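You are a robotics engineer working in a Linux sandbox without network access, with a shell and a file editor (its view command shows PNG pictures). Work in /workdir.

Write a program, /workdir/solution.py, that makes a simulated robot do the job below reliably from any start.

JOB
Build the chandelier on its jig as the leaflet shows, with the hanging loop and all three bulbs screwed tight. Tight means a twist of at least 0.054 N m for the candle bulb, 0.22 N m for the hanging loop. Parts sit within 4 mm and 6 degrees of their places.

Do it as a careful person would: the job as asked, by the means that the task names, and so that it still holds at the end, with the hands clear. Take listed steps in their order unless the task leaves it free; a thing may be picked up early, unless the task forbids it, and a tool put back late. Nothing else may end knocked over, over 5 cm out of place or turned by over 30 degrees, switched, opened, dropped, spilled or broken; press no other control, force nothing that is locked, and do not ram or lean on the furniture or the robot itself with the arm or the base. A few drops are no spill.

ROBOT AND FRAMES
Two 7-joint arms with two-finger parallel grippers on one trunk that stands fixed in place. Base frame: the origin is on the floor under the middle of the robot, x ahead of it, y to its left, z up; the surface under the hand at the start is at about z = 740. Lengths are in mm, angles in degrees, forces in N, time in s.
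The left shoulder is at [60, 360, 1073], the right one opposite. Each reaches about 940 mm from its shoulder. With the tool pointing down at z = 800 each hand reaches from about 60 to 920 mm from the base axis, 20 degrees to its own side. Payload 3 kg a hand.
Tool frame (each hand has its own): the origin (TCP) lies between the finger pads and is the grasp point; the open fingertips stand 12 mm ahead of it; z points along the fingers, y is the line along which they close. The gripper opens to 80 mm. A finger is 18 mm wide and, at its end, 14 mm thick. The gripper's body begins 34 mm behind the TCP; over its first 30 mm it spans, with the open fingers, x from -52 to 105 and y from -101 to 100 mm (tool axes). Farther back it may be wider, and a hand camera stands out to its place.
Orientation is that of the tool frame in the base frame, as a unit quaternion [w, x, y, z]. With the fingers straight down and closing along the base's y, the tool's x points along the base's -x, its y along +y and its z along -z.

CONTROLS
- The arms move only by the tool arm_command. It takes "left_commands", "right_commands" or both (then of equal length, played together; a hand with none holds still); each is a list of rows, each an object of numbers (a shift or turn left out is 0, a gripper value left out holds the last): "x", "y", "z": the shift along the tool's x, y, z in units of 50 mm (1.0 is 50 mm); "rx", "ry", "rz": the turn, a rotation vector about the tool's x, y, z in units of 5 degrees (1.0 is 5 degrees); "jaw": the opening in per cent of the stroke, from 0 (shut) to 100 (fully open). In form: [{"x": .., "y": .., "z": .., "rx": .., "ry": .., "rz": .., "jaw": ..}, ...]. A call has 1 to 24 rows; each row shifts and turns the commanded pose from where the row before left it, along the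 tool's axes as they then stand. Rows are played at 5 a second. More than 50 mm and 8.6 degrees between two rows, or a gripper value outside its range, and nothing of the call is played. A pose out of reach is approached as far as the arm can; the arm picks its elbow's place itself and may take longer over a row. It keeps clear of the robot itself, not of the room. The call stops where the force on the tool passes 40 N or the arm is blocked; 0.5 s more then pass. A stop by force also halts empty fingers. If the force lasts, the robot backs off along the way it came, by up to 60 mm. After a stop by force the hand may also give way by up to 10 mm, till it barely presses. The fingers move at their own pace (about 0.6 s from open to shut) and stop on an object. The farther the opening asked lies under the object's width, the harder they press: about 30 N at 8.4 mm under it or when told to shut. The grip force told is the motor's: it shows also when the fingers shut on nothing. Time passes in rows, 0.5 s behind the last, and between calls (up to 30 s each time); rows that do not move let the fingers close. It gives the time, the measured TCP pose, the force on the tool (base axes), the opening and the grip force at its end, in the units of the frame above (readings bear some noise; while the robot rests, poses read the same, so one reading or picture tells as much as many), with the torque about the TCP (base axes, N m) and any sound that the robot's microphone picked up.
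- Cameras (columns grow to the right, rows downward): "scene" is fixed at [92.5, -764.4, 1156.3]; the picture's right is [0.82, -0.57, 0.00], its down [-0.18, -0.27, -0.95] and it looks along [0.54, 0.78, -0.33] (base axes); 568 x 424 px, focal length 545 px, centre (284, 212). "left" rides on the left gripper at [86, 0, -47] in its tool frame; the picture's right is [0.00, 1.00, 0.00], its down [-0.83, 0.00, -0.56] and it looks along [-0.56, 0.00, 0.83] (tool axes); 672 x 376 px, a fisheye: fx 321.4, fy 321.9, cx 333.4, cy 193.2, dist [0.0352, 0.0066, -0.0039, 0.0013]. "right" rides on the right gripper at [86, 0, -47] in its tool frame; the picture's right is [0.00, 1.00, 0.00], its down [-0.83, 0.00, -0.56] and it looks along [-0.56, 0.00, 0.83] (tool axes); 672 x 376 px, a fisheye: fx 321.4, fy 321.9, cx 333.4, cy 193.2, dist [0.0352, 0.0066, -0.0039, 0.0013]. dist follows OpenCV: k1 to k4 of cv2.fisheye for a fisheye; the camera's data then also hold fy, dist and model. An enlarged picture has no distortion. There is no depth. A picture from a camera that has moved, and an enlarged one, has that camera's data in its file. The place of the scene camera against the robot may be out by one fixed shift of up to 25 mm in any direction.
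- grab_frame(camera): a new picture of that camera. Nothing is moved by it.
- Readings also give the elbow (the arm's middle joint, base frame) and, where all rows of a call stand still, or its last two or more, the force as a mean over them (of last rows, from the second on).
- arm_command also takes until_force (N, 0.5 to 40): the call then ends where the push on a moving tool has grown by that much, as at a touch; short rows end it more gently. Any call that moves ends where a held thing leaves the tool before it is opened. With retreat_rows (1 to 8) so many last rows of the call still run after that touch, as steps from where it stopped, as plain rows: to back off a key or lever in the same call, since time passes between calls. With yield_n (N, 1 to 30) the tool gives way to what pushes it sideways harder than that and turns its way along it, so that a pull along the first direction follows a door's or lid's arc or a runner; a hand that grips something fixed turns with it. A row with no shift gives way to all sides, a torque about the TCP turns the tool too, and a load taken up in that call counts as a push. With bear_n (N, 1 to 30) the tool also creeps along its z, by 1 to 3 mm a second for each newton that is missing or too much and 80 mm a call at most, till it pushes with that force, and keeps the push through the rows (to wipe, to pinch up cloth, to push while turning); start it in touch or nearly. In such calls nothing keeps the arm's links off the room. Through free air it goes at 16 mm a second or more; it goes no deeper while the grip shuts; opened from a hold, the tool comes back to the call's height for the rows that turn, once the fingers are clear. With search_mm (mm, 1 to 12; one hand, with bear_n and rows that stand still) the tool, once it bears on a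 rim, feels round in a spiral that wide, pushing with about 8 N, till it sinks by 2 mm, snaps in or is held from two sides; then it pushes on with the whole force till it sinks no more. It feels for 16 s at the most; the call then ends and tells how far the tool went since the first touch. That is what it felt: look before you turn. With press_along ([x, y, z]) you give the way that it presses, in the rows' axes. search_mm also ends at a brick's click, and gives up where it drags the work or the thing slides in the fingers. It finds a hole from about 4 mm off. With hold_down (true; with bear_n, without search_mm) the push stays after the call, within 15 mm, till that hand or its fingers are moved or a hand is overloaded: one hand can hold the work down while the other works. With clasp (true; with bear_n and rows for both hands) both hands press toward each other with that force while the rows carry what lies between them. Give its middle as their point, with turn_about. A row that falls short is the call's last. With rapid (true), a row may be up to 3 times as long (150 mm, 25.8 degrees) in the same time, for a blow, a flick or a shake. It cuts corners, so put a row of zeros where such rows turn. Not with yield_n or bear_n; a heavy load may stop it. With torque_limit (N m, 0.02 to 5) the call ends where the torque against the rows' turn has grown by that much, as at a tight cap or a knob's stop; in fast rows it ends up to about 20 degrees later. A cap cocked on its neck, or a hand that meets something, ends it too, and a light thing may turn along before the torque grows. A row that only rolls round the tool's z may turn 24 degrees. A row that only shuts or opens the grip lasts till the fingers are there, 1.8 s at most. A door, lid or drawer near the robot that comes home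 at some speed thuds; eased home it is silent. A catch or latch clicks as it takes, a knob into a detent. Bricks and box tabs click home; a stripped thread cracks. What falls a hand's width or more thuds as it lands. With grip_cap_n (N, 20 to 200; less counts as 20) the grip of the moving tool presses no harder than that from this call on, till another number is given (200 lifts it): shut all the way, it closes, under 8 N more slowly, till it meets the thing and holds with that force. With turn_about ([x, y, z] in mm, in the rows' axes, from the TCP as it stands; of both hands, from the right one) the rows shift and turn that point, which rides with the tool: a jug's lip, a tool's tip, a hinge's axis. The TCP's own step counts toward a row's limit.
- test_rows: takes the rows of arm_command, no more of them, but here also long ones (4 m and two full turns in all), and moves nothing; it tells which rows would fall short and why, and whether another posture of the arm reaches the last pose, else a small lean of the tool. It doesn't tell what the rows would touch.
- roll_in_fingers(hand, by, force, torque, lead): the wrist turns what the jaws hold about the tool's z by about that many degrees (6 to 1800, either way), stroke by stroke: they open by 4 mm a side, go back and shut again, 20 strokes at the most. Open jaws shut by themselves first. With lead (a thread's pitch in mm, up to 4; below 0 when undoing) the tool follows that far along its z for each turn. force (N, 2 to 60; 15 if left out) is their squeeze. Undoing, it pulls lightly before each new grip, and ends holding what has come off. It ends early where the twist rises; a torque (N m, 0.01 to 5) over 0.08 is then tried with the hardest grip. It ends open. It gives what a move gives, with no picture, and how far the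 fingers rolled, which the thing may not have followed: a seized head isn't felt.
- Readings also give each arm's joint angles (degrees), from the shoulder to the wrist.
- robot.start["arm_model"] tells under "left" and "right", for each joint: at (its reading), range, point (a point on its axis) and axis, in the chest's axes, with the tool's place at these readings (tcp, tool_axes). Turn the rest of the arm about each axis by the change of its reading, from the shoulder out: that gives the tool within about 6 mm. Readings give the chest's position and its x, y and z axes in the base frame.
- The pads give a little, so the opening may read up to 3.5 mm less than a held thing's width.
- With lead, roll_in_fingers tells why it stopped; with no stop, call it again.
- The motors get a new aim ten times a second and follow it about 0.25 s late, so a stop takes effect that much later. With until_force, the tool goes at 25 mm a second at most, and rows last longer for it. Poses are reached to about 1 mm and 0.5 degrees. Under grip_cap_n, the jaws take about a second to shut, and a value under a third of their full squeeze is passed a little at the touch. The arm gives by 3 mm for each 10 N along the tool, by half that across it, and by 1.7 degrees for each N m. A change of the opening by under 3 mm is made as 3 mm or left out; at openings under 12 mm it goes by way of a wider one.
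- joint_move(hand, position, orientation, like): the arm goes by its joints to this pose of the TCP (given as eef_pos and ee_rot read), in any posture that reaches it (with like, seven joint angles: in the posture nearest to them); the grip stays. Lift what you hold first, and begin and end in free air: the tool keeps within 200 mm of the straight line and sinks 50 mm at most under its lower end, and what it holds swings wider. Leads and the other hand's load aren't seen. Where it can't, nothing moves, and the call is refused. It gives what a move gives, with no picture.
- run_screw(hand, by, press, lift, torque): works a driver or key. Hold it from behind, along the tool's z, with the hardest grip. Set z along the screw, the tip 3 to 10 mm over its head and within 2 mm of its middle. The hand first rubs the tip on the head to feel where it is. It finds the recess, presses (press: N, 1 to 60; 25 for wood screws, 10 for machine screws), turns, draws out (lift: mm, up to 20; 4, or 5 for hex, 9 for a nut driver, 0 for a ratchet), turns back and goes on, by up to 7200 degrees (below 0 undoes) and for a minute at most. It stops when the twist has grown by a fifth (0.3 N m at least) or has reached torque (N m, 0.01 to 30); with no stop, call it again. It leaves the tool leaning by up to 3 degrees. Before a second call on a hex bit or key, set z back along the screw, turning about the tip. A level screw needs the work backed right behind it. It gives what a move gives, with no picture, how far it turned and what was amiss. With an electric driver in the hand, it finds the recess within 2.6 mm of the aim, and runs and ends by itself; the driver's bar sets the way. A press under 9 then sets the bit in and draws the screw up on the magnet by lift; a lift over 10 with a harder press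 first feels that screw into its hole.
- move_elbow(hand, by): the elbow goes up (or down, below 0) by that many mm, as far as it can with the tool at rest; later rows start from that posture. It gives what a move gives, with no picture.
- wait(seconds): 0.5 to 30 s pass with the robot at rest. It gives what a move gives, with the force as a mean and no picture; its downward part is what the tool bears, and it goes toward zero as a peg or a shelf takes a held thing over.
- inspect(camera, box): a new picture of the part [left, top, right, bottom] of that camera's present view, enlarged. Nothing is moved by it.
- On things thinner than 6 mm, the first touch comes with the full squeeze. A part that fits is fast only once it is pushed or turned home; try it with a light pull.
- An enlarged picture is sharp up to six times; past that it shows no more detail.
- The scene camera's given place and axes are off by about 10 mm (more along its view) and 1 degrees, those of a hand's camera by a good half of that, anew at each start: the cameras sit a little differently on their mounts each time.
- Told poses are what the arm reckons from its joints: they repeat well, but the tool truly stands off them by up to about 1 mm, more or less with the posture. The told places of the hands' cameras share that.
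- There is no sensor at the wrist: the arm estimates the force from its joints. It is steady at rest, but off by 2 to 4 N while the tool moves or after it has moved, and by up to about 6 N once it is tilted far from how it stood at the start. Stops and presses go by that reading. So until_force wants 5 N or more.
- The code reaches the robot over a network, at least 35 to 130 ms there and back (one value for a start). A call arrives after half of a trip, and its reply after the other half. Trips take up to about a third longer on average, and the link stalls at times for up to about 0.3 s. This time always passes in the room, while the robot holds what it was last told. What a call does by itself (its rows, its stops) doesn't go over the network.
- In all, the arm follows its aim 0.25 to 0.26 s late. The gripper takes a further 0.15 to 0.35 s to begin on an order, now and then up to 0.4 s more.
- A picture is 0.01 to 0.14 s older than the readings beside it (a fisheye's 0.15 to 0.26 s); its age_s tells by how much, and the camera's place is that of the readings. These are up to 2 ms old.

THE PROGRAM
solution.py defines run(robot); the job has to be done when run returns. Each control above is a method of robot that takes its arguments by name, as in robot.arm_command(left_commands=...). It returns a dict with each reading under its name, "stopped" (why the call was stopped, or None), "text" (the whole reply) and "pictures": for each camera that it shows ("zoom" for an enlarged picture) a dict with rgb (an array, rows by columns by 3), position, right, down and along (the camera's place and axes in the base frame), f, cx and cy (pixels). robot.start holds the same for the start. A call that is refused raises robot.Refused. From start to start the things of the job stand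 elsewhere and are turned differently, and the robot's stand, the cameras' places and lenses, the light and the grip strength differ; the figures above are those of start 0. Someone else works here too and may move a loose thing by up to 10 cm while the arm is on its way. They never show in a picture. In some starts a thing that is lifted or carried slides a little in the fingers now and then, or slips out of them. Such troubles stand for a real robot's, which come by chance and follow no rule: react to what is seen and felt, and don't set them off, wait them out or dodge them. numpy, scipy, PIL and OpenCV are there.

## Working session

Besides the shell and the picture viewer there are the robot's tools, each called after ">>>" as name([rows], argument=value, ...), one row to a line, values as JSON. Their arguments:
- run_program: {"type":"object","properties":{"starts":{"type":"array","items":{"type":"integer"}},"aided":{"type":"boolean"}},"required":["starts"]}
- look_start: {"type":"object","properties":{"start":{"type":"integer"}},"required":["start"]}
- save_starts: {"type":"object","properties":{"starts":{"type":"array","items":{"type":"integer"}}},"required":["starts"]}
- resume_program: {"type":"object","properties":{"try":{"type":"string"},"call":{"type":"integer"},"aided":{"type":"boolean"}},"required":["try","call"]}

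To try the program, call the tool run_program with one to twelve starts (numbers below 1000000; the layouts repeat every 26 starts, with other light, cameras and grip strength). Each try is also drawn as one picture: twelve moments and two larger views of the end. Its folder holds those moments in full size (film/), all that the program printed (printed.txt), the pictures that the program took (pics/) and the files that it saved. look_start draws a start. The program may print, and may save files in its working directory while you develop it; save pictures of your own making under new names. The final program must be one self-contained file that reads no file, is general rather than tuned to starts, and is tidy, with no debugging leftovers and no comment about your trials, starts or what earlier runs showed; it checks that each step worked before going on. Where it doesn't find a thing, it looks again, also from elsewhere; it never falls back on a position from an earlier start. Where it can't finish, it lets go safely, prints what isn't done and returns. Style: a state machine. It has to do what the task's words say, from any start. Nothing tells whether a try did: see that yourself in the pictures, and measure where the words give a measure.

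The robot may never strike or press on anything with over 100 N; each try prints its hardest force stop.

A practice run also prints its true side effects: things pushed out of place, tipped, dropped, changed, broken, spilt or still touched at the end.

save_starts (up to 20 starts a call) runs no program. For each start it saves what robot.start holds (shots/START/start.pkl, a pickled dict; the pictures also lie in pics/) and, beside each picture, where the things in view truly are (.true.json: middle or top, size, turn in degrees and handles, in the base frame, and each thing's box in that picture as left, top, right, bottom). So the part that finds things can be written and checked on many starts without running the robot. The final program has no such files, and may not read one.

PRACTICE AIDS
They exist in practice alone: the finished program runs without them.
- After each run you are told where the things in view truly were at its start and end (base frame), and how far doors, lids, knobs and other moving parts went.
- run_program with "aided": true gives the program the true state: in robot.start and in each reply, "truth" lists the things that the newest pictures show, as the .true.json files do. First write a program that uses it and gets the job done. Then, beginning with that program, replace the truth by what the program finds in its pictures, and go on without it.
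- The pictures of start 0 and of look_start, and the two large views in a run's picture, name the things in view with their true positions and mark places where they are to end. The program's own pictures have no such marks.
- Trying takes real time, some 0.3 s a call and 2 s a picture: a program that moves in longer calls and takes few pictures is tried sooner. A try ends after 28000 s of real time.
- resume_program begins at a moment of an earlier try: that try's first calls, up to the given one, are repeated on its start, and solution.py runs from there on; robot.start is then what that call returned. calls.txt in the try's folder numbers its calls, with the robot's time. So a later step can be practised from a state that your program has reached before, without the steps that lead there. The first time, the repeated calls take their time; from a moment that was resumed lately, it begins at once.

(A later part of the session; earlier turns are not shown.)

```bash
cd /workdir; ls; wc -l src/*.py; ls runs | tail -20
```

```text
build.py
pics
runs
shots
solution.py
src
start0
tmp
  133 src/a_geometry.py
  213 src/b_shapes.py
  259 src/c_vision.py
  172 src/d_arm.py
  113 src/e_room.py
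  138 src/f_workshop.py
  146 src/g_calibration.py
  170 src/g_survey.py
  284 src/h_planning.py
  247 src/i_handling.py
  128 src/j_screwing.py
  194 src/k_machine.py
 2197 total
021_start22
021_start3
021_start5
021_start7
022_start10
022_start11
022_start12
022_start2
022_start4
022_start6
022_start8
022_start9
023_start0
024_start1
024_start2
024_start3
024_start4
024_start5
024_start6
024_start7
```

```bash
cd /workdir; cat src/a_geometry.py src/d_arm.py src/e_room.py
```

```text
"""Builds the three-light chandelier on its jig, in the order of the leaflet.

Lengths are in mm, angles in degrees, forces in N. Parts are found and measured with the hand
cameras, by fitting the outlines of their known shapes to the pictures.
"""
import math
from collections import Counter, namedtuple
from enum import Enum, auto
from functools import lru_cache, partial
from itertools import product

import cv2
import numpy as np
from scipy import ndimage
from scipy.optimize import least_squares
from scipy.spatial import Delaunay, cKDTree
from scipy.spatial.transform import Rotation

UP = np.array([0.0, 0.0, 1.0])
HANDS = ("left", "right")


class StepFailed(Exception):
    """A step did not work; it may be tried again."""


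class CannotFinish(Exception):
    """The job cannot go on."""


# ---------------------------------------------------------------------------------------------
# Geometry
# ---------------------------------------------------------------------------------------------

def vec(*values):
    return np.array(values, float)


def unit(v):
    v = np.asarray(v, float)
    return v / np.maximum(np.linalg.norm(v, axis=-1, keepdims=True), 1e-9)


def across(v, axis):
    """The direction of what is left of v at right angles to the unit vector `axis`."""
    return unit(v - (v * axis).sum(-1, keepdims=True) * axis)


def turn(rotvec):
    return Rotation.from_rotvec(rotvec, degrees=True).as_matrix()


def turn_of(matrix):
    return Rotation.from_matrix(matrix).as_rotvec(degrees=True)


def rot_x(angle):
    return turn([angle, 0, 0])


def rot_y(angle):
    return turn([0, angle, 0])


def rot_z(angle):
    return turn([0, 0, angle])


def heading(angle):
    return vec(math.cos(math.radians(angle)), math.sin(math.radians(angle)), 0)


def bearing(v):
    return math.degrees(math.atan2(v[1], v[0]))


def wrap(angle, period=360.0):
    return (angle + period / 2) % period - period / 2


def angle_between(a, b):
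    return math.degrees(math.acos(np.clip(unit(a) @ unit(b), -1, 1)))


def aligning(a, b):
    """The least turn that takes direction a to direction b."""
    return turn(unit(np.cross(a, b)) * angle_between(a, b))


def flat_distance(a, b):
    return math.hypot(a[0] - b[0], a[1] - b[1])


class Pose:
    """A place and an orientation; `a * b` chains two poses, `a(points)` maps points."""

    def __init__(self, p=(0, 0, 0), R=None):
        self.p = np.array(p, float)
        self.R = np.eye(3) if R is None else np.array(R, float)

    def __mul__(self, other):
        return Pose(self(other.p), self.R @ other.R)

    def __call__(self, points):
        return np.asarray(points, float) @ self.R.T + self.p

    def inverse(self):
        return Pose(-self.R.T @ self.p, self.R.T)

    def shifted(self, by):
        return Pose(self.p + by, self.R)

    def turned(self, R, about):
        return Pose(about + R @ (self.p - about), R @ self.R)

    def toward(self, other, share):
        return Pose(self.p + share * (other.p - self.p),
                    turn(share * turn_of(other.R @ self.R.T)) @ self.R)

    @property
    def axis(self):
        return self.R[:, 2]


def small_pose(six):
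    return Pose(six[:3], turn(six[3:]))


def tool_rotation(azimuth, tilt=0.0):
    """Fingers down, the camera's side toward `azimuth` and raised by `tilt`."""
    return rot_z(azimuth) @ np.diag([1.0, -1.0, -1.0]) @ rot_y(tilt)


# ---------------------------------------------------------------------------------------------
# Arms
# ---------------------------------------------------------------------------------------------

UPPER_ARM, FOREARM, WRIST_OFFSET, HAND_LENGTH = 326.6, 392.8, 88.0, 207.0
FULL_SPAN, STROKE = 712.0, 80.0
ROLL_RANGE = (-203.0, 113.0)
CAMERA = Pose((86, 0, -47), rot_y(-34.15) @ rot_z(90))
PIXELS_PER_MM = 5.0

Posture = namedtuple("Posture", "wrist elbow hinge span bend roll")


def stack(poses):
    return np.array([pose.p for pose in poses]), np.array([pose.R for pose in poses])


@lru_cache(maxsize=None)
def hand_surface(width):
    """Points on the gripper, in the tool's frame."""
    return np.concatenate([GRIPPER.surface(11), fingers(width).surface(5) + 2 * UP])


class Arm:
    """One arm with its gripper and its camera. Both arms share the latest readings."""

    def __init__(self, robot, name, readings):
        self.robot, self.name, self.readings = robot, name, readings
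        self.side = 1 if name == "left" else -1
        chest = Pose(readings["chest position"], np.array(readings["chest axes"]).T)
        self.shoulder = chest(readings["arm_model"][name]["point"][0])
        self.fisheye = readings["pictures"][name]
        self.mount, self.bias = Pose(), np.zeros(3)
        self.aim = self.pose
        self.load = self.grip = self.held_width = None
        self.parked = self.calibrated = False
        self.lane = (-np.inf, np.inf)
        self.trying, self.failures = None, []

    def read(self, what):
        return np.array(self.readings[f"{self.name}_{what}"], float)

    @property
    def pose(self):
        w, x, y, z = self.read("ee_rot")
        return Pose(self.read("eef_pos") - self.bias, Rotation.from_quat([x, y, z, w]).as_matrix())

    @property
    def width(self):
        return float(self.read("grip_width"))

    def take(self, part):
        self.load, self.grip, self.held_width = part, self.pose.inverse() * part.pose, self.width

    def holds(self):
        return self.width > max(self.held_width - 8, 0.5 * self.held_width)

    def surface(self):
        """Points on the gripper and on what it holds, in the tool's frame."""
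        held = [self.grip(self.load.shape.surface(6))] if self.load else []
        return np.concatenate([hand_surface(round(self.width)), *held])

    def posture(self, places, rotations):
        """How the arm stands, elbow up, for arrays of tool places and orientations."""
        along = rotations[:, :, 2]
        flange = places - HAND_LENGTH * along
        back = inward = across(self.shoulder - flange, along)
        for _ in range(5):
            wrist = flange + WRIST_OFFSET * back
            span = np.linalg.norm(wrist - self.shoulder, axis=1, keepdims=True)
            out = (wrist - self.shoulder) / span
            upward = across(UP, out)
            foot = (UPPER_ARM ** 2 - FOREARM ** 2 + span ** 2) / (2 * span)
            rise = np.sqrt(np.maximum(UPPER_ARM ** 2 - foot ** 2, 0))
            elbow = self.shoulder + foot * out + rise * upward
            line = unit(wrist - elbow)
            forearm = 0.978 * line - 0.21 * across(upward, line)
            steep = np.clip(8 * ((forearm * along).sum(1, keepdims=True) - 0.92), 0, None)
            back = across(steep * inward - forearm, along)
        bend = np.degrees(np.arctan2(-(forearm * back).sum(1), (forearm * along).sum(1)))
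        x, y = ((back * rotations[:, :, i]).sum(1) for i in (0, 1))
        roll = wrap(self.side * np.degrees(np.arctan2(y, x)) + 45) - 45
        return Posture(wrist, elbow, np.cross(back, along), span[:, 0], bend, roll)

    def strain(self, poses):
        """For each tool pose a cost that grows toward the joints' limits; infinite past them."""
        posture = self.posture(*stack(poses))
        slack = np.min([(FULL_SPAN - posture.span) / 25, (posture.span - 230) / 60,
                        (posture.bend + 15) / 20, (165 - posture.bend) / 20,
                        (posture.roll - ROLL_RANGE[0]) / 15, (ROLL_RANGE[1] - posture.roll) / 15], 0)
        return np.where(slack < 0, np.inf, 3 * np.exp(-np.abs(slack)) + posture.span / 1000)

    def misgivings(self, poses):
        """For each tool pose a cost for being like those at which a step has failed."""
        places, rotations = stack(poses)
        return sum(6.0 * ((np.linalg.norm(places - failed.p, axis=1) < 25)
                          & ((rotations * failed.R).sum((1, 2)) > 2.8)) for failed in self.failures)

    def call(self, control, **arguments):
        reply = getattr(self.robot, control)(**arguments)
        self.readings.update({key: value for key, value in reply.items() if key != "pictures"})
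        return reply

    def rows(self, start, waypoints, shift=45.0, swing=8.0):
        rows = []
        for goal in waypoints:
            size = max(np.linalg.norm(goal.p - start.p) / shift,
                       np.linalg.norm(turn_of(goal.R @ start.R.T)) / swing)
            count = max(1, math.ceil(size))
            steps = [start.toward(goal, i / count) for i in range(count + 1)]
            for before, after in zip(steps, steps[1:]):
                step = before.inverse() * after
                values = (*step.p / 50, *turn_of(step.R) / 5)
                rows.append(dict(zip(("x", "y", "z", "rx", "ry", "rz"), map(float, values))))
            start = goal
        return rows

    def play(self, rows, **options):
        """Plays rows; returns why they were stopped, if they were."""
        for first in range(0, len(rows), 24):
            commands = {f"{self.name}_commands": rows[first:first + 24]}
            stopped = self.call("arm_command", **commands, **options)["stopped"]
            if stopped:
                return stopped
        return None

    def reaches(self, waypoints):
        rows = self.rows(self.aim, waypoints, 1000.0, 40.0)
        if len(rows) > 24:
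            rows = self.rows(self.aim, waypoints[::-math.ceil(len(rows) / 20)][::-1], 1000.0, 60.0)
        reply = self.robot.test_rows(**{f"{self.name}_commands": rows})
        return "fall short" not in reply["text"]

    def feel(self, *waypoints, shift=45.0, swing=8.0, **options):
        """Moves through the waypoints; returns why the move was stopped, if it was."""
        stopped = self.play(self.rows(self.aim, waypoints, shift, swing), **options)
        strayed = np.linalg.norm(self.pose.p - waypoints[-1].p) > 3
        twisted = np.linalg.norm(turn_of(self.pose.R @ waypoints[-1].R.T)) > 2
        self.aim = self.pose if stopped or strayed or twisted else waypoints[-1]
        return stopped

    def move(self, *waypoints, **options):
        stopped = self.feel(*waypoints, **options)
        if stopped or np.linalg.norm(self.pose.p - waypoints[-1].p) > 6:
            raise StepFailed(f"the {self.name} arm did not get through: {stopped or 'out of reach'}")

    def settle(self, seconds=0.5):
        self.call("wait", seconds=seconds)

    def jaw(self, width, **options):
        self.play([{"jaw": float(np.clip(100 * width / STROKE, 0, 100))}], **options)

    def view(self, data):
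        return View(data, self.mount, self.pose, self.width, self.bias)

    def frame(self):
        return self.view(self.call("grab_frame", camera=self.name)["pictures"][self.name])

    def zoom(self, points, margin):
        """An enlarged picture of these points and of `margin` mm around them."""
        lens = Lens(self.fisheye, self.pose * CAMERA * self.mount)
        uv = lens.project(points)
        distance = np.linalg.norm(np.mean(points, 0) - lens.pose.p)
        border = margin * lens.f / distance
        middle = (uv.min(0) + uv.max(0)) / 2
        half = np.maximum((uv.max(0) - uv.min(0)) / 2 + border, 30)
        low, high = np.maximum(middle - half, 0), np.minimum(middle + half, lens.size)
        if (high - low).min() < 20:
            raise StepFailed("the place is out of the camera's sight")
        box = [int(value) for value in (*low, *high)]
        data = self.call("inspect", camera=self.name, box=box)["pictures"]["zoom"]
        return self.view(shrunk(data, min(1.0, PIXELS_PER_MM * distance / data["f"])))
# ---------------------------------------------------------------------------------------------
# Keeping clear of things
# ---------------------------------------------------------------------------------------------

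TIGHT = 40.0


class Thing:
    """Something on the table or in a hand, with its shape and its last known pose."""

    def __init__(self, kind, pose, shape=None):
        self.kind, self.pose = kind, pose
        self.shape = shape or SHAPES[kind]

    def surface(self, spacing):
        return self.pose(self.shape.surface(spacing))


class Relief:
    """The height of what stands over each spot of the table, widened by several margins."""
    CELL, CORNER, SIZE = 2.0, vec(0, -1000), (650, 1000)
    MARGINS, COSTS = (2.5, 5, 9, 14, 22), (np.inf, TIGHT, 5, 1.5, 0.5, 0)
    BALL = unit(np.vstack([circle(14), circle(12) - 0.6 * UP, circle(7) - 1.8 * UP, -UP]))

    def __init__(self, table, clouds):
        self.table = table
        self.height = np.zeros(self.SIZE, np.float32)
        for cloud in clouds:
            np.maximum.at(self.height, self.cells(cloud), cloud[:, 2])
        self.widened = {}

    def cells(self, points):
        index = ((points[..., :2] - self.CORNER) / self.CELL + 0.5).astype(int)
        return tuple(np.clip(index[..., i], 0, self.SIZE[i] - 1) for i in (0, 1))

    def over(self, points, margin):
        if margin not in self.widened:
            line = np.arange(-int(margin / self.CELL), int(margin / self.CELL) + 1) * self.CELL
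            disc = (np.hypot(*np.meshgrid(line, line)) <= margin + 0.5).astype(np.uint8)
            self.widened[margin] = cv2.dilate(self.height, disc) + 0.6 * margin
        return self.widened[margin][self.cells(points)]

    def swept(self, arm, poses, surface):
        """The hand's points and those of wrist and forearm, for each of the tool poses."""
        places, rotations = stack(poses)
        posture = arm.posture(places, rotations)
        balls = [posture.wrist + shift * posture.hinge for shift in (-55, 55)]
        balls += [posture.wrist + share * (posture.elbow - posture.wrist)
                  for share in (0, 0.15, 0.3, 0.45, 0.6, 0.8)]
        links = (np.stack(balls, 1)[:, :, None] + 68 * self.BALL).reshape(len(poses), -1, 3)
        hand = surface @ rotations.transpose(0, 2, 1) + places[:, None]
        return np.concatenate([hand, links], 1)

    def crowding(self, arm, poses, surface):
        """For each tool pose a cost that grows near things. Straight up from it is free, too."""
        costs = arm.strain(poses)
        able = np.flatnonzero(np.isfinite(costs))
        if len(able):
            points = self.swept(arm, [poses[i] for i in able], surface)
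            free = sum((self.over(points, margin) < points[..., 2]).all(1)
                       for margin in self.MARGINS)
            costs[able] += np.array(self.COSTS)[free]
            gap = np.clip(0.15 * (np.linalg.norm(surface, axis=1) - 50), 0.5, None)
            grounded = (points[:, :len(surface), 2] < self.table + gap).any(1)
            astray = ((points[..., 1] < arm.lane[0]) | (points[..., 1] > arm.lane[1])).any(1)
            costs[able[grounded | astray]] = np.inf
        return costs + arm.misgivings(poses)

    def lifts(self, arm, poses, surface, margin):
        """How far each tool pose has to rise to pass over everything."""
        points = self.swept(arm, poses, surface)
        ground = np.maximum(self.over(points, margin), self.table + margin)
        return (ground - points[..., 2]).max(1)


def lean_and_azimuth(arm, pose, roll=None):
    """Splits a tool orientation; the azimuth is the one that the wrist's last joint can take."""
    lean = aligning(-UP, pose.axis)
    azimuth = bearing((lean.T @ pose.R)[:, 0])
    roll = arm.posture(*stack([pose])).roll[0] if roll is None else roll
    near = 180 + wrap(bearing(arm.shoulder - pose.p) - 180) + arm.side * roll
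    return vec(*turn_of(lean), near + wrap(azimuth - near))


def upper_hull(values):
    """The lowest line over the values that rises once and then falls."""
    return np.minimum(np.maximum.accumulate(values), np.maximum.accumulate(values[::-1])[::-1])


def routes(arm, goal, relief):
    """Ways that rise, pass over all things and end straight above the goal; best first."""
    start, surface = arm.aim, arm.surface()
    first = np.r_[start.p, lean_and_azimuth(arm, start, arm.read("joint angles")[6])]
    last = np.r_[goal.p, lean_and_azimuth(arm, goal)]

    def drawn_in(state, by):
        inward = heading(bearing(arm.shoulder - state[:3]))
        return state + np.r_[by * inward, 0, 0, 0, 0]

    for margin in (22, 14, 9):
        for pull in (0, 60, 140, -100):
            stations = [first, drawn_in(first, pull), drawn_in(last, pull), last]
            states = [first]
            for a, b in zip(stations, stations[1:]):
                count = math.ceil(max(np.linalg.norm((b - a)[:2]) / 14, np.linalg.norm((b - a)[3:]) / 4))
                states += list(np.linspace(a, b, count + 1)[1:])
            poses = [Pose(s[:3], turn(s[3:6]) @ tool_rotation(s[6])) for s in states + [last]]
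            lifts = np.maximum(relief.lifts(arm, poses, surface, margin), 0)
            heights = upper_hull(np.array([pose.p[2] for pose in poses]) + lifts)
            heights = ndimage.maximum_filter1d(heights, 3)
            poses = [Pose((*pose.p[:2], z), pose.R) for pose, z in zip(poses, heights)]
            if np.isfinite(arm.strain(poses[1:])).all():
                yield [poses[0], *poses[:-1:2], poses[-1], poses[-1]]
```

```bash
cd /workdir; cat src/f_workshop.py src/h_planning.py
```

```text
# ---------------------------------------------------------------------------------------------
# The workshop: what is known of the table, and safe travel over it
# ---------------------------------------------------------------------------------------------

TABLE = 740.0
UNSEEN_HEIGHT, TALLEST_PART = 275.0, 112.0
PARKING_OFFSET = 470.0
FIXTURES = ("hub", "rack", "strip", "leaflet")


class Seat:
    """A part's place in the chandelier.

    `offset` is the part's pose on its host, `depth` how far it slides on to get there, and
    `thread` how far it is screwed on from there. `home` is the seat's place as long as
    nothing has shifted within its play.
    """

    def __init__(self, kind, host, offset, depth, thread=0.0):
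        self.kind, self.host, self.offset = kind, host, offset
        self.depth, self.thread = depth, thread
        self.part, self.done = None, False
        self.home = self.goal.p

    @property
    def base(self):
        return self.host.thing if isinstance(self.host, Seat) else self.host

    @property
    def goal(self):
        return self.base.pose * self.offset

    @property
    def thing(self):
        """The part that sits here, or a likeness of the one to come."""
        return self.part or Thing(self.kind, self.goal)

    def bears(self, pose):
        """Whether a part in this pose is all the way down."""
        x, y, z = self.goal.inverse()(pose.p)
        return math.hypot(x, y) < 6 and abs(z + self.thread) < 2.8


def leaflet_steps(hub):
    """All seats in the order of the leaflet; of three alike, the farthest comes first."""
    def on_top(kind, host, height, top, thread=0.0):
        return Seat(kind, host, Pose(UP * (height + thread)), top - height - thread, thread)

    arms = [Seat("arm", hub, Pose((POCKET_RADIUS + ARM_SPAN) * heading(yaw) + 23 * UP, rot_z(yaw)), 20)
            for yaw in (0, 120, 240)]
    arms.sort(key=lambda seat: -seat.goal.p[0])
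    stem = [on_top(kind, hub, height, STEM_TOP)
            for kind, height in (("cover", 72), ("column", 102), ("collar", 177))]
    loop = on_top("loop", hub, 201, STEM_TOP, 8.3)
    cups = [on_top("cup", arm, POST_SEAT, POST_TOP) for arm in arms]
    sleeves = [on_top("sleeve", arm, POST_SEAT + 3, POST_TOP) for arm in arms]
    bulbs = [on_top("bulb", arm, 100, POST_TOP, 4) for arm in arms]
    shades = [on_top("shade", cup, 3, 109) for cup in cups]
    return [*arms, *stem, loop, *cups, *sleeves, *bulbs, *shades]


class Workshop:
    def __init__(self, robot):
        readings = dict(robot.start)
        self.arms = [Arm(robot, name, readings) for name in HANDS]
        self.things, self.seats = [], []
        self.hub = self.area = None
        self.floor = TABLE + UNSEEN_HEIGHT

    def lay_out(self):
        """Sets what follows from the survey: the seats, the table's extent and the arms' lanes."""
        self.seats = leaflet_steps(self.hub)
        self.floor = TABLE + TALLEST_PART
        self.area = Delaunay([thing.pose.p[:2] for thing in self.things])
        left, right = self.arms
        wall = max(left.shoulder[1] + 120, *(part.pose.p[1] + 140 for part in self.loose()))
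        left.lane = (self.parking(right).p[1] + 125, wall)
        right.lane = (-np.inf, self.parking(left).p[1] - 125)

    def other(self, arm):
        return self.arms[1 - self.arms.index(arm)]

    def next_seat(self):
        return next((seat for seat in self.seats if not seat.done), None)

    def of_kind(self, kind):
        return [thing for thing in self.things if thing.kind == kind]

    def standing(self, *without):
        held = [arm.load for arm in self.arms]
        return [thing for thing in self.things if thing not in without and thing not in held]

    def loose(self):
        seated = [seat.part for seat in self.seats]
        return [thing for thing in self.standing(*seated) if thing.kind not in FIXTURES]

    def around(self, thing):
        """The shapes and poses of the things that may hide this one."""
        held = [(arm.load.shape, arm.pose * arm.grip) for arm in self.arms
                if arm.load and arm.load is not thing]
        return held + [(other.shape, other.pose) for other in self.standing(thing)]

    def is_bare(self, places):
        """Whether no known thing takes up the table at these places."""
        clouds = [thing.surface(2.5) for thing in self.standing()]
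        low = [cloud if thing.kind == "leaflet" else cloud[cloud[:, 2] < TABLE + 20]
               for thing, cloud in zip(self.standing(), clouds)]
        return Relief(TABLE, low).over(places, 2.5) < TABLE

    def relief(self, *extra):
        return Relief(self.floor, [*(thing.surface(2.5) for thing in self.standing()), *extra])

    def headroom(self, arm, pose):
        """How far the hand has to stay above this pose to be well clear of all things."""
        return max(0.0, self.relief().lifts(arm, [pose], arm.surface(), 22)[0])

    def parking(self, arm):
        aside = self.hub.pose.p[1] + PARKING_OFFSET * arm.side if self.hub else 300 * arm.side
        return Pose((300, aside, TABLE + 340), tool_rotation(180))

    def park(self, arm):
        if not arm.parked:
            self.fly(arm, self.parking(arm))
            arm.parked = True

    def travel(self, arm, goal):
        """Takes the hand over all things to the goal, with the other hand out of the way."""
        self.park(self.other(arm))
        self.fly(arm, goal)

    def fly(self, arm, goal):
        arm.parked = False
        other = self.other(arm)
        for way in routes(arm, goal, self.relief(other.pose(other.surface()))):
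            if arm.reaches([*way, goal]):
                arm.move(*way, goal.shifted(UP * min(70, way[-1].p[2] - goal.p[2])))
                return arm.move(goal, goal, shift=20)
        raise StepFailed(f"no way for the {arm.name} arm")
# ---------------------------------------------------------------------------------------------
# Planning: which hand takes which part, how, and where to
# ---------------------------------------------------------------------------------------------

# Where a part is held: the height on its axis, and its width there. A standing part is held by
# its top. A lying one is held near its foot to be passed on. To be put aside it may also be held
# askew, by so many degrees.
Hold = namedtuple("Hold", "height width")
TOP_HOLDS = {"arm": Hold(101, 17), "cover": Hold(33.5, 24), "column": Hold(71, 22),
             "collar": Hold(14, 36), "loop": Hold(33, 34), "cup": Hold(15, 60),
             "sleeve": Hold(42, 25), "bulb": Hold(42, 32), "shade": Hold(96, 54)}
FOOT_HOLDS = {"arm": Hold(68, 17), "column": Hold(30, 22), "loop": Hold(7, 26),
              "sleeve": Hold(12, 25), "bulb": Hold(6, 11), "shade": Hold(55, 54)}
ASIDE_HOLDS = {"bulb": {Hold(42, 32): (0,), Hold(41, 35): (20, -20, 40, -40), Hold(32, 64): (90,)},
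               "loop": {Hold(7, 26): (0,), Hold(33, 34): (0, 15, -15, 30, -30), Hold(25, 50): (90,)}}
AZIMUTHS = range(360, 0, -10)
TILTS = (0, 10, -10, 20, -20, 30, -30, 45)
DEEPEST_CONTACT = 7.0

# A grasp: tool poses for one hold with their costs, and the grips in which it leads to the seat.
Grasp = namedtuple("Grasp", "hold tools costs grips")
Choice = namedtuple("Choice", "cost tool drop", defaults=(np.inf, None, 0.0))
# A plan: `arm` takes `part` at `tool`, and `placer` brings it in `grip` to a seat or to a spot.
Plan = namedtuple("Plan", "cost part arm hold tool placer grip spot",
                  defaults=(np.inf, *[None] * 7))


def opening_for(hold):
    return min(hold.width + 18, STROKE)


def tilt_cost(tilt):
    return 0.07 * abs(tilt) + 0.002 * tilt ** 2


def best_of(costs, tools, drops=None):
    best = int(np.argmin(costs))
    return Choice(costs[best], tools[best], 0.0 if drops is None else drops[best])


def lowest_fingertip(rotation, width):
    corners = np.array(list(product((-9.5, 9.5), (-width / 2 - 14, width / 2 + 14), [12])))
    return (corners @ rotation[2]).min()


@lru_cache(maxsize=None)
def top_grip(kind, azimuth, tilt):
    """The pose, in the tool's frame, of a part that is held by its top."""
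    rotation = tool_rotation(azimuth, tilt)
    height = max(TOP_HOLDS[kind].height, 2.5 - lowest_fingertip(rotation, 0))
    return Pose(UP * height, rotation).inverse()


def rising_way(tool):
    """The most upward direction that stays midway between the fingers."""
    return across(UP, tool.R[:, 1])


def top_grasps(part):
    kind, stand = part.kind, Pose(part.pose.p, rot_z(bearing(part.pose.R[:, 0])))
    groups = [(AZIMUTHS, 0)] if kind != "loop" else [((0, 180), 0)]
    if kind == "arm":
        groups = [([side + skew], abs(skew) / 8) for side in (90, 270) for skew in (0, 30, -30, 60, -60)]
    for tilt, (azimuths, cost) in product(TILTS, groups):
        tools = [stand * top_grip(kind, azimuth, tilt).inverse() for azimuth in azimuths]
        yield Grasp(TOP_HOLDS[kind], tools, np.full(len(tools), cost + tilt_cost(tilt)),
                    [top_grip(kind, azimuths[0], tilt)])


def side_grasp(part, hold, skews, flips, tilts, grips):
    """Tool poses round a lying part, each as deep as the table allows or a little higher."""
    centre, tools, costs = part.pose(UP * hold.height), [], []
    for skew, flip, tilt, lean in product(skews, flips, tilts, (0, 12, -12, 24, -24)):
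        azimuth = bearing(-part.pose.axis) + skew + flip
        tool = Pose(centre, turn(lean * heading(azimuth)) @ tool_rotation(azimuth, tilt))
        way = rising_way(tool)
        least = (TABLE + 2 - centre[2] - lowest_fingertip(tool.R, opening_for(hold))) / way[2]
        for rise in np.arange(max(least, 0), DEEPEST_CONTACT, 3):
            tools.append(tool.shifted(way * rise))
            costs.append(tilt_cost(tilt) + 2 * tilt_cost(lean) + min(abs(skew) / 6, 6) + 0.1 * rise ** 2)
    return Grasp(hold, tools, np.array(costs), grips)


def grasps(part):
    kind = part.kind
    if is_upright(part.pose):
        return list(top_grasps(part))
    if kind not in FOOT_HOLDS:
        return []
    under = 90 * round(bearing(-part.pose.R[2]) / 90) if kind == "arm" else 0
    taken = [top_grip(kind, under, tilt) for tilt in (0, 10)]
    found = [side_grasp(part, FOOT_HOLDS[kind], [0], [0], (0, -12, -24), taken)]
    found += [side_grasp(part, hold, skews, (0, 180), (0, 15, -15, 30, -30), [])
              for hold, skews in ASIDE_HOLDS.get(kind, {FOOT_HOLDS[kind]: (0,)}).items()]
    return [grasp for grasp in found if grasp.tools]


def free_turns(costs):
    """For each step of a clockwise round, how many steps on from it are roomy as well."""
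    ahead = np.array([np.roll(costs < 8, -step) for step in range(len(costs))])
    return np.maximum(np.cumprod(ahead, 0).sum(0) - 1, 0)


class Scene:
    """The table as it is or as it will be, for costing the hand's poses."""

    def __init__(self, shop, things, seat=None):
        self.shop, self.seat = shop, seat
        self.relief = Relief(TABLE, [thing.surface(2.5) for thing in things])
        self.seatings = {}
        if seat:
            under = [thing for thing in things if flat_distance(thing.pose.p, seat.goal.p) < 6]
            self.under = Relief(0, [thing.surface(2) for thing in under])
            self.around = Relief(TABLE, [thing.surface(2.5) for thing in things if thing not in under])

    def holding(self, arm, hold, tools, costs=0.0):
        """The best of these tool poses for taking a part up or putting it down."""
        costs = costs + self.relief.crowding(arm, tools, hand_surface(opening_for(hold)))
        raised = [tool.shifted(UP * (TALLEST_PART + 25)) for tool in tools]
        return best_of(costs + 0.2 * arm.strain(raised), tools)

    def setting(self, arm, hold, grip, spot):
        """The best tool pose for putting a part down at the spot."""
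        turns = AZIMUTHS if is_upright(spot) and hold is not TOP_HOLDS["arm"] else [0]
        return self.holding(arm, hold, [spot * Pose(R=rot_z(yaw)) * grip.inverse() for yaw in turns])

    def seating(self, arm, grip):
        """The best tool pose for the part in its seat, and how far short of it to let go."""
        if (arm, grip) not in self.seatings:
            seat, surface = self.seat, hand_surface(opening_for(TOP_HOLDS[self.seat.kind]))
            tools = [seat.goal * Pose(R=rot_z(azimuth)) * grip.inverse()
                     for azimuth in ([0] if seat.kind == "arm" else AZIMUTHS)]
            drops = np.maximum(self.under.lifts(arm, tools, surface, 3), 0)
            lowest = [tool.shifted(UP * drop) for tool, drop in zip(tools, drops)]
            costs = self.around.crowding(arm, lowest, surface)
            if seat.thread:
                costs = costs + 60 / (1 + free_turns(costs))
            costs += 0.2 * drops + 0.2 * arm.strain([tool.shifted(UP * (seat.depth + 45))
                                                           for tool in tools])
            costs[drops > np.clip(seat.depth - 25, 0, 30)] = np.inf
            self.seatings[arm, grip] = best_of(costs, tools, drops)
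        return self.seatings[arm, grip]

    def pick(self, part, arms=None):
        """The best plan for just taking the part up."""
        best = Plan()
        for grasp, arm in product(grasps(part), arms or self.shop.arms):
            if grasp.costs.min() + 1 < best.cost:
                pick = self.holding(arm, *grasp[:3])
                if pick.cost < best.cost:
                    best = Plan(pick.cost, part, arm, grasp.hold, pick.tool, arm)
        return best

    def delivery(self, part):
        """The best plan for bringing the part straight to the seat."""
        best = Plan()
        for grasp, arm in product(grasps(part), self.shop.arms):
            placer = arm if is_upright(part.pose) else self.shop.other(arm)
            for grip in grasp.grips if grasp.costs.min() + 2 < best.cost else ():
                onward = self.seating(placer, grip).cost
                if grasp.costs.min() + onward < best.cost:
                    pick = self.holding(arm, *grasp[:3])
                    if pick.cost + onward < best.cost:
                        best = Plan(pick.cost + onward, part, arm, grasp.hold, pick.tool, placer, grip)
        return best


class Planner:
    """Chooses the next move: a part to its seat, or a part out of the way or within reach."""
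    MOST_MOVES = 4

    def __init__(self, shop):
        self.shop = shop
        self.verdicts = {}
        self.moves = Counter()

    def next_plan(self, seat):
        parts = [part for part in self.shop.loose() if part.kind == seat.kind]
        awkward = [part for part in self.shop.loose() if part not in parts and self.in_the_way(part)]
        plan = next((plan for plan in self.options(seat, parts, awkward) if plan.part), None)
        if plan is None:
            raise CannotFinish(f"no hand can bring a {seat.kind} to its place")
        self.moves[plan.part] += plan.spot is not None
        return plan

    def options(self, seat, parts, awkward):
        """Plans in the order of preference: roomy ones before those that pass close by things."""
        limits = (TIGHT, 3 * TIGHT)
        for limit, part in product(limits, awkward):
            yield self.removal(part, limit)
        direct = min((self.scene([part], seat).delivery(part) for part in parts),
                     key=lambda plan: plan.cost)
        for limit in limits:
            if direct.cost < limit:
                yield direct
            for part in parts:
                yield self.unblocking(part, Scene.delivery, limit, seat)
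            for part in parts:
                yield self.removal(part, limit)

    def scene(self, without, seat=None):
        return Scene(self.shop, self.shop.standing(*without), seat)

    def open_seats(self, kind):
        return [seat for seat in self.shop.seats if seat.kind == kind and not seat.done]

    def built_before(self, seat):
        """The fixtures, and the chandelier as it stands when this seat's turn comes."""
        earlier = self.shop.seats[:self.shop.seats.index(seat)]
        fixtures = [thing for thing in self.shop.things if thing.kind in FIXTURES]
        return fixtures + [each.thing for each in earlier]

    def in_the_way(self, part):
        """Whether the growing chandelier would touch the part, or shut the hands out from it."""
        if self.verdicts.get(part, [None])[0] is not part.pose:
            whole = Relief(TABLE, [seat.thing.surface(2.5) for seat in self.shop.seats])
            later = Scene(self.shop, self.built_before(self.open_seats(part.kind)[-1]))
            covered = whole.over(part.surface(6), 9).max() > TABLE
            self.verdicts[part] = part.pose, covered or later.pick(part).cost >= TIGHT
        return self.verdicts[part][1]

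    def removal(self, part, limit):
        """A plan that puts the part aside or else, first, a neighbour that hinders this."""
        plan = self.putting_aside(part, limit)
        return plan if plan.part else self.unblocking(part, Scene.pick, limit)

    def unblocking(self, part, attempt, limit, seat=None):
        """A plan that puts aside a neighbour which hinders the attempt."""
        places = [part.pose.p, seat.goal.p] if seat else [part.pose.p]

        def works_without(things):
            return attempt(self.scene([part, *things], seat), part).cost < limit

        def distance(thing):
            return min(flat_distance(thing.pose.p, place) for place in places)

        near = sorted((thing for thing in self.shop.loose() if thing is not part and distance(thing) < 230),
                      key=lambda thing: distance(thing) - thing.surface(8)[:, 2].max())
        if works_without([]) or not works_without(near):
            return Plan()
        for thing in list(near[::-1]):
            if works_without([other for other in near if other is not thing]):
                near.remove(thing)
        plans = (self.putting_aside(thing, limit, places) for thing in near)
        return next((plan for plan in plans if plan.part), Plan())

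    def spots(self, part, pose, avoid=()):
        """Free spots of the table for a part that rests in this pose, with costs; best first."""
        shop = self.shop
        places = table_places(shop, 25)
        places = places[shop.area.find_simplex(places[:, :2]) >= 0]
        taken = shop.standing(part) + [seat.thing for seat in shop.seats]
        room = cKDTree(np.concatenate([thing.surface(8)[:, :2] for thing in taken]))
        size = np.ptp(pose(part.shape.surface(8))[:, :2], axis=0).max() / 2
        gaps = room.query(places[:, :2])[0] - size
        for place in avoid:
            gaps = np.minimum(gaps, np.linalg.norm((places - place)[:, :2], axis=1) - size - 130)
        shifts = (places - pose(part.shape.middle)) * (1, 1, 0)
        costs = 0.12 * np.maximum(110 - gaps, 0) + np.linalg.norm(shifts, axis=1) / 200
        return [(costs[i], pose.shifted(shifts[i])) for i in np.argsort(costs) if gaps[i] > 25]

    def putting_aside(self, part, limit, avoid=()):
        """The best plan that leaves the part where it can later be fetched from."""
        if self.moves[part] >= self.MOST_MOVES or (part.kind == "arm" and is_upright(part.pose)):
            return Plan()
        now, seats = self.scene([part]), self.open_seats(part.kind)
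        seat = seats[0] if seats[0] is self.shop.next_seat() else seats[-1]
        picks = [plan for arm in self.shop.arms if (plan := now.pick(part, [arm])).cost < limit]
        waiting = [each.kind for each in self.shop.seats[self.shop.seats.index(seat):]]
        others = [thing for thing in self.shop.loose() if thing.kind in waiting and thing is not part]
        later = Scene(self.shop, self.built_before(seat) + others, seat)
        best = Plan()
        for cost, spot in self.spots(part, part.pose, avoid) if picks else ():
            if cost + 12 > best.cost:
                break
            for yaw, plan in product([0] if is_upright(part.pose) else range(0, 360, 30), picks):
                turned = spot.turned(rot_z(yaw), spot(part.shape.middle))
                grip = plan.tool.inverse() * part.pose
                there = plan.cost + now.setting(plan.arm, plan.hold, grip, turned).cost
                if there < limit and cost + there + 2 < best.cost:
                    onward = later.delivery(Thing(part.kind, turned)).cost
                    if onward < limit and cost + there + onward < best.cost:
                        best = plan._replace(cost=cost + there + onward, spot=turned)
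        return best
```

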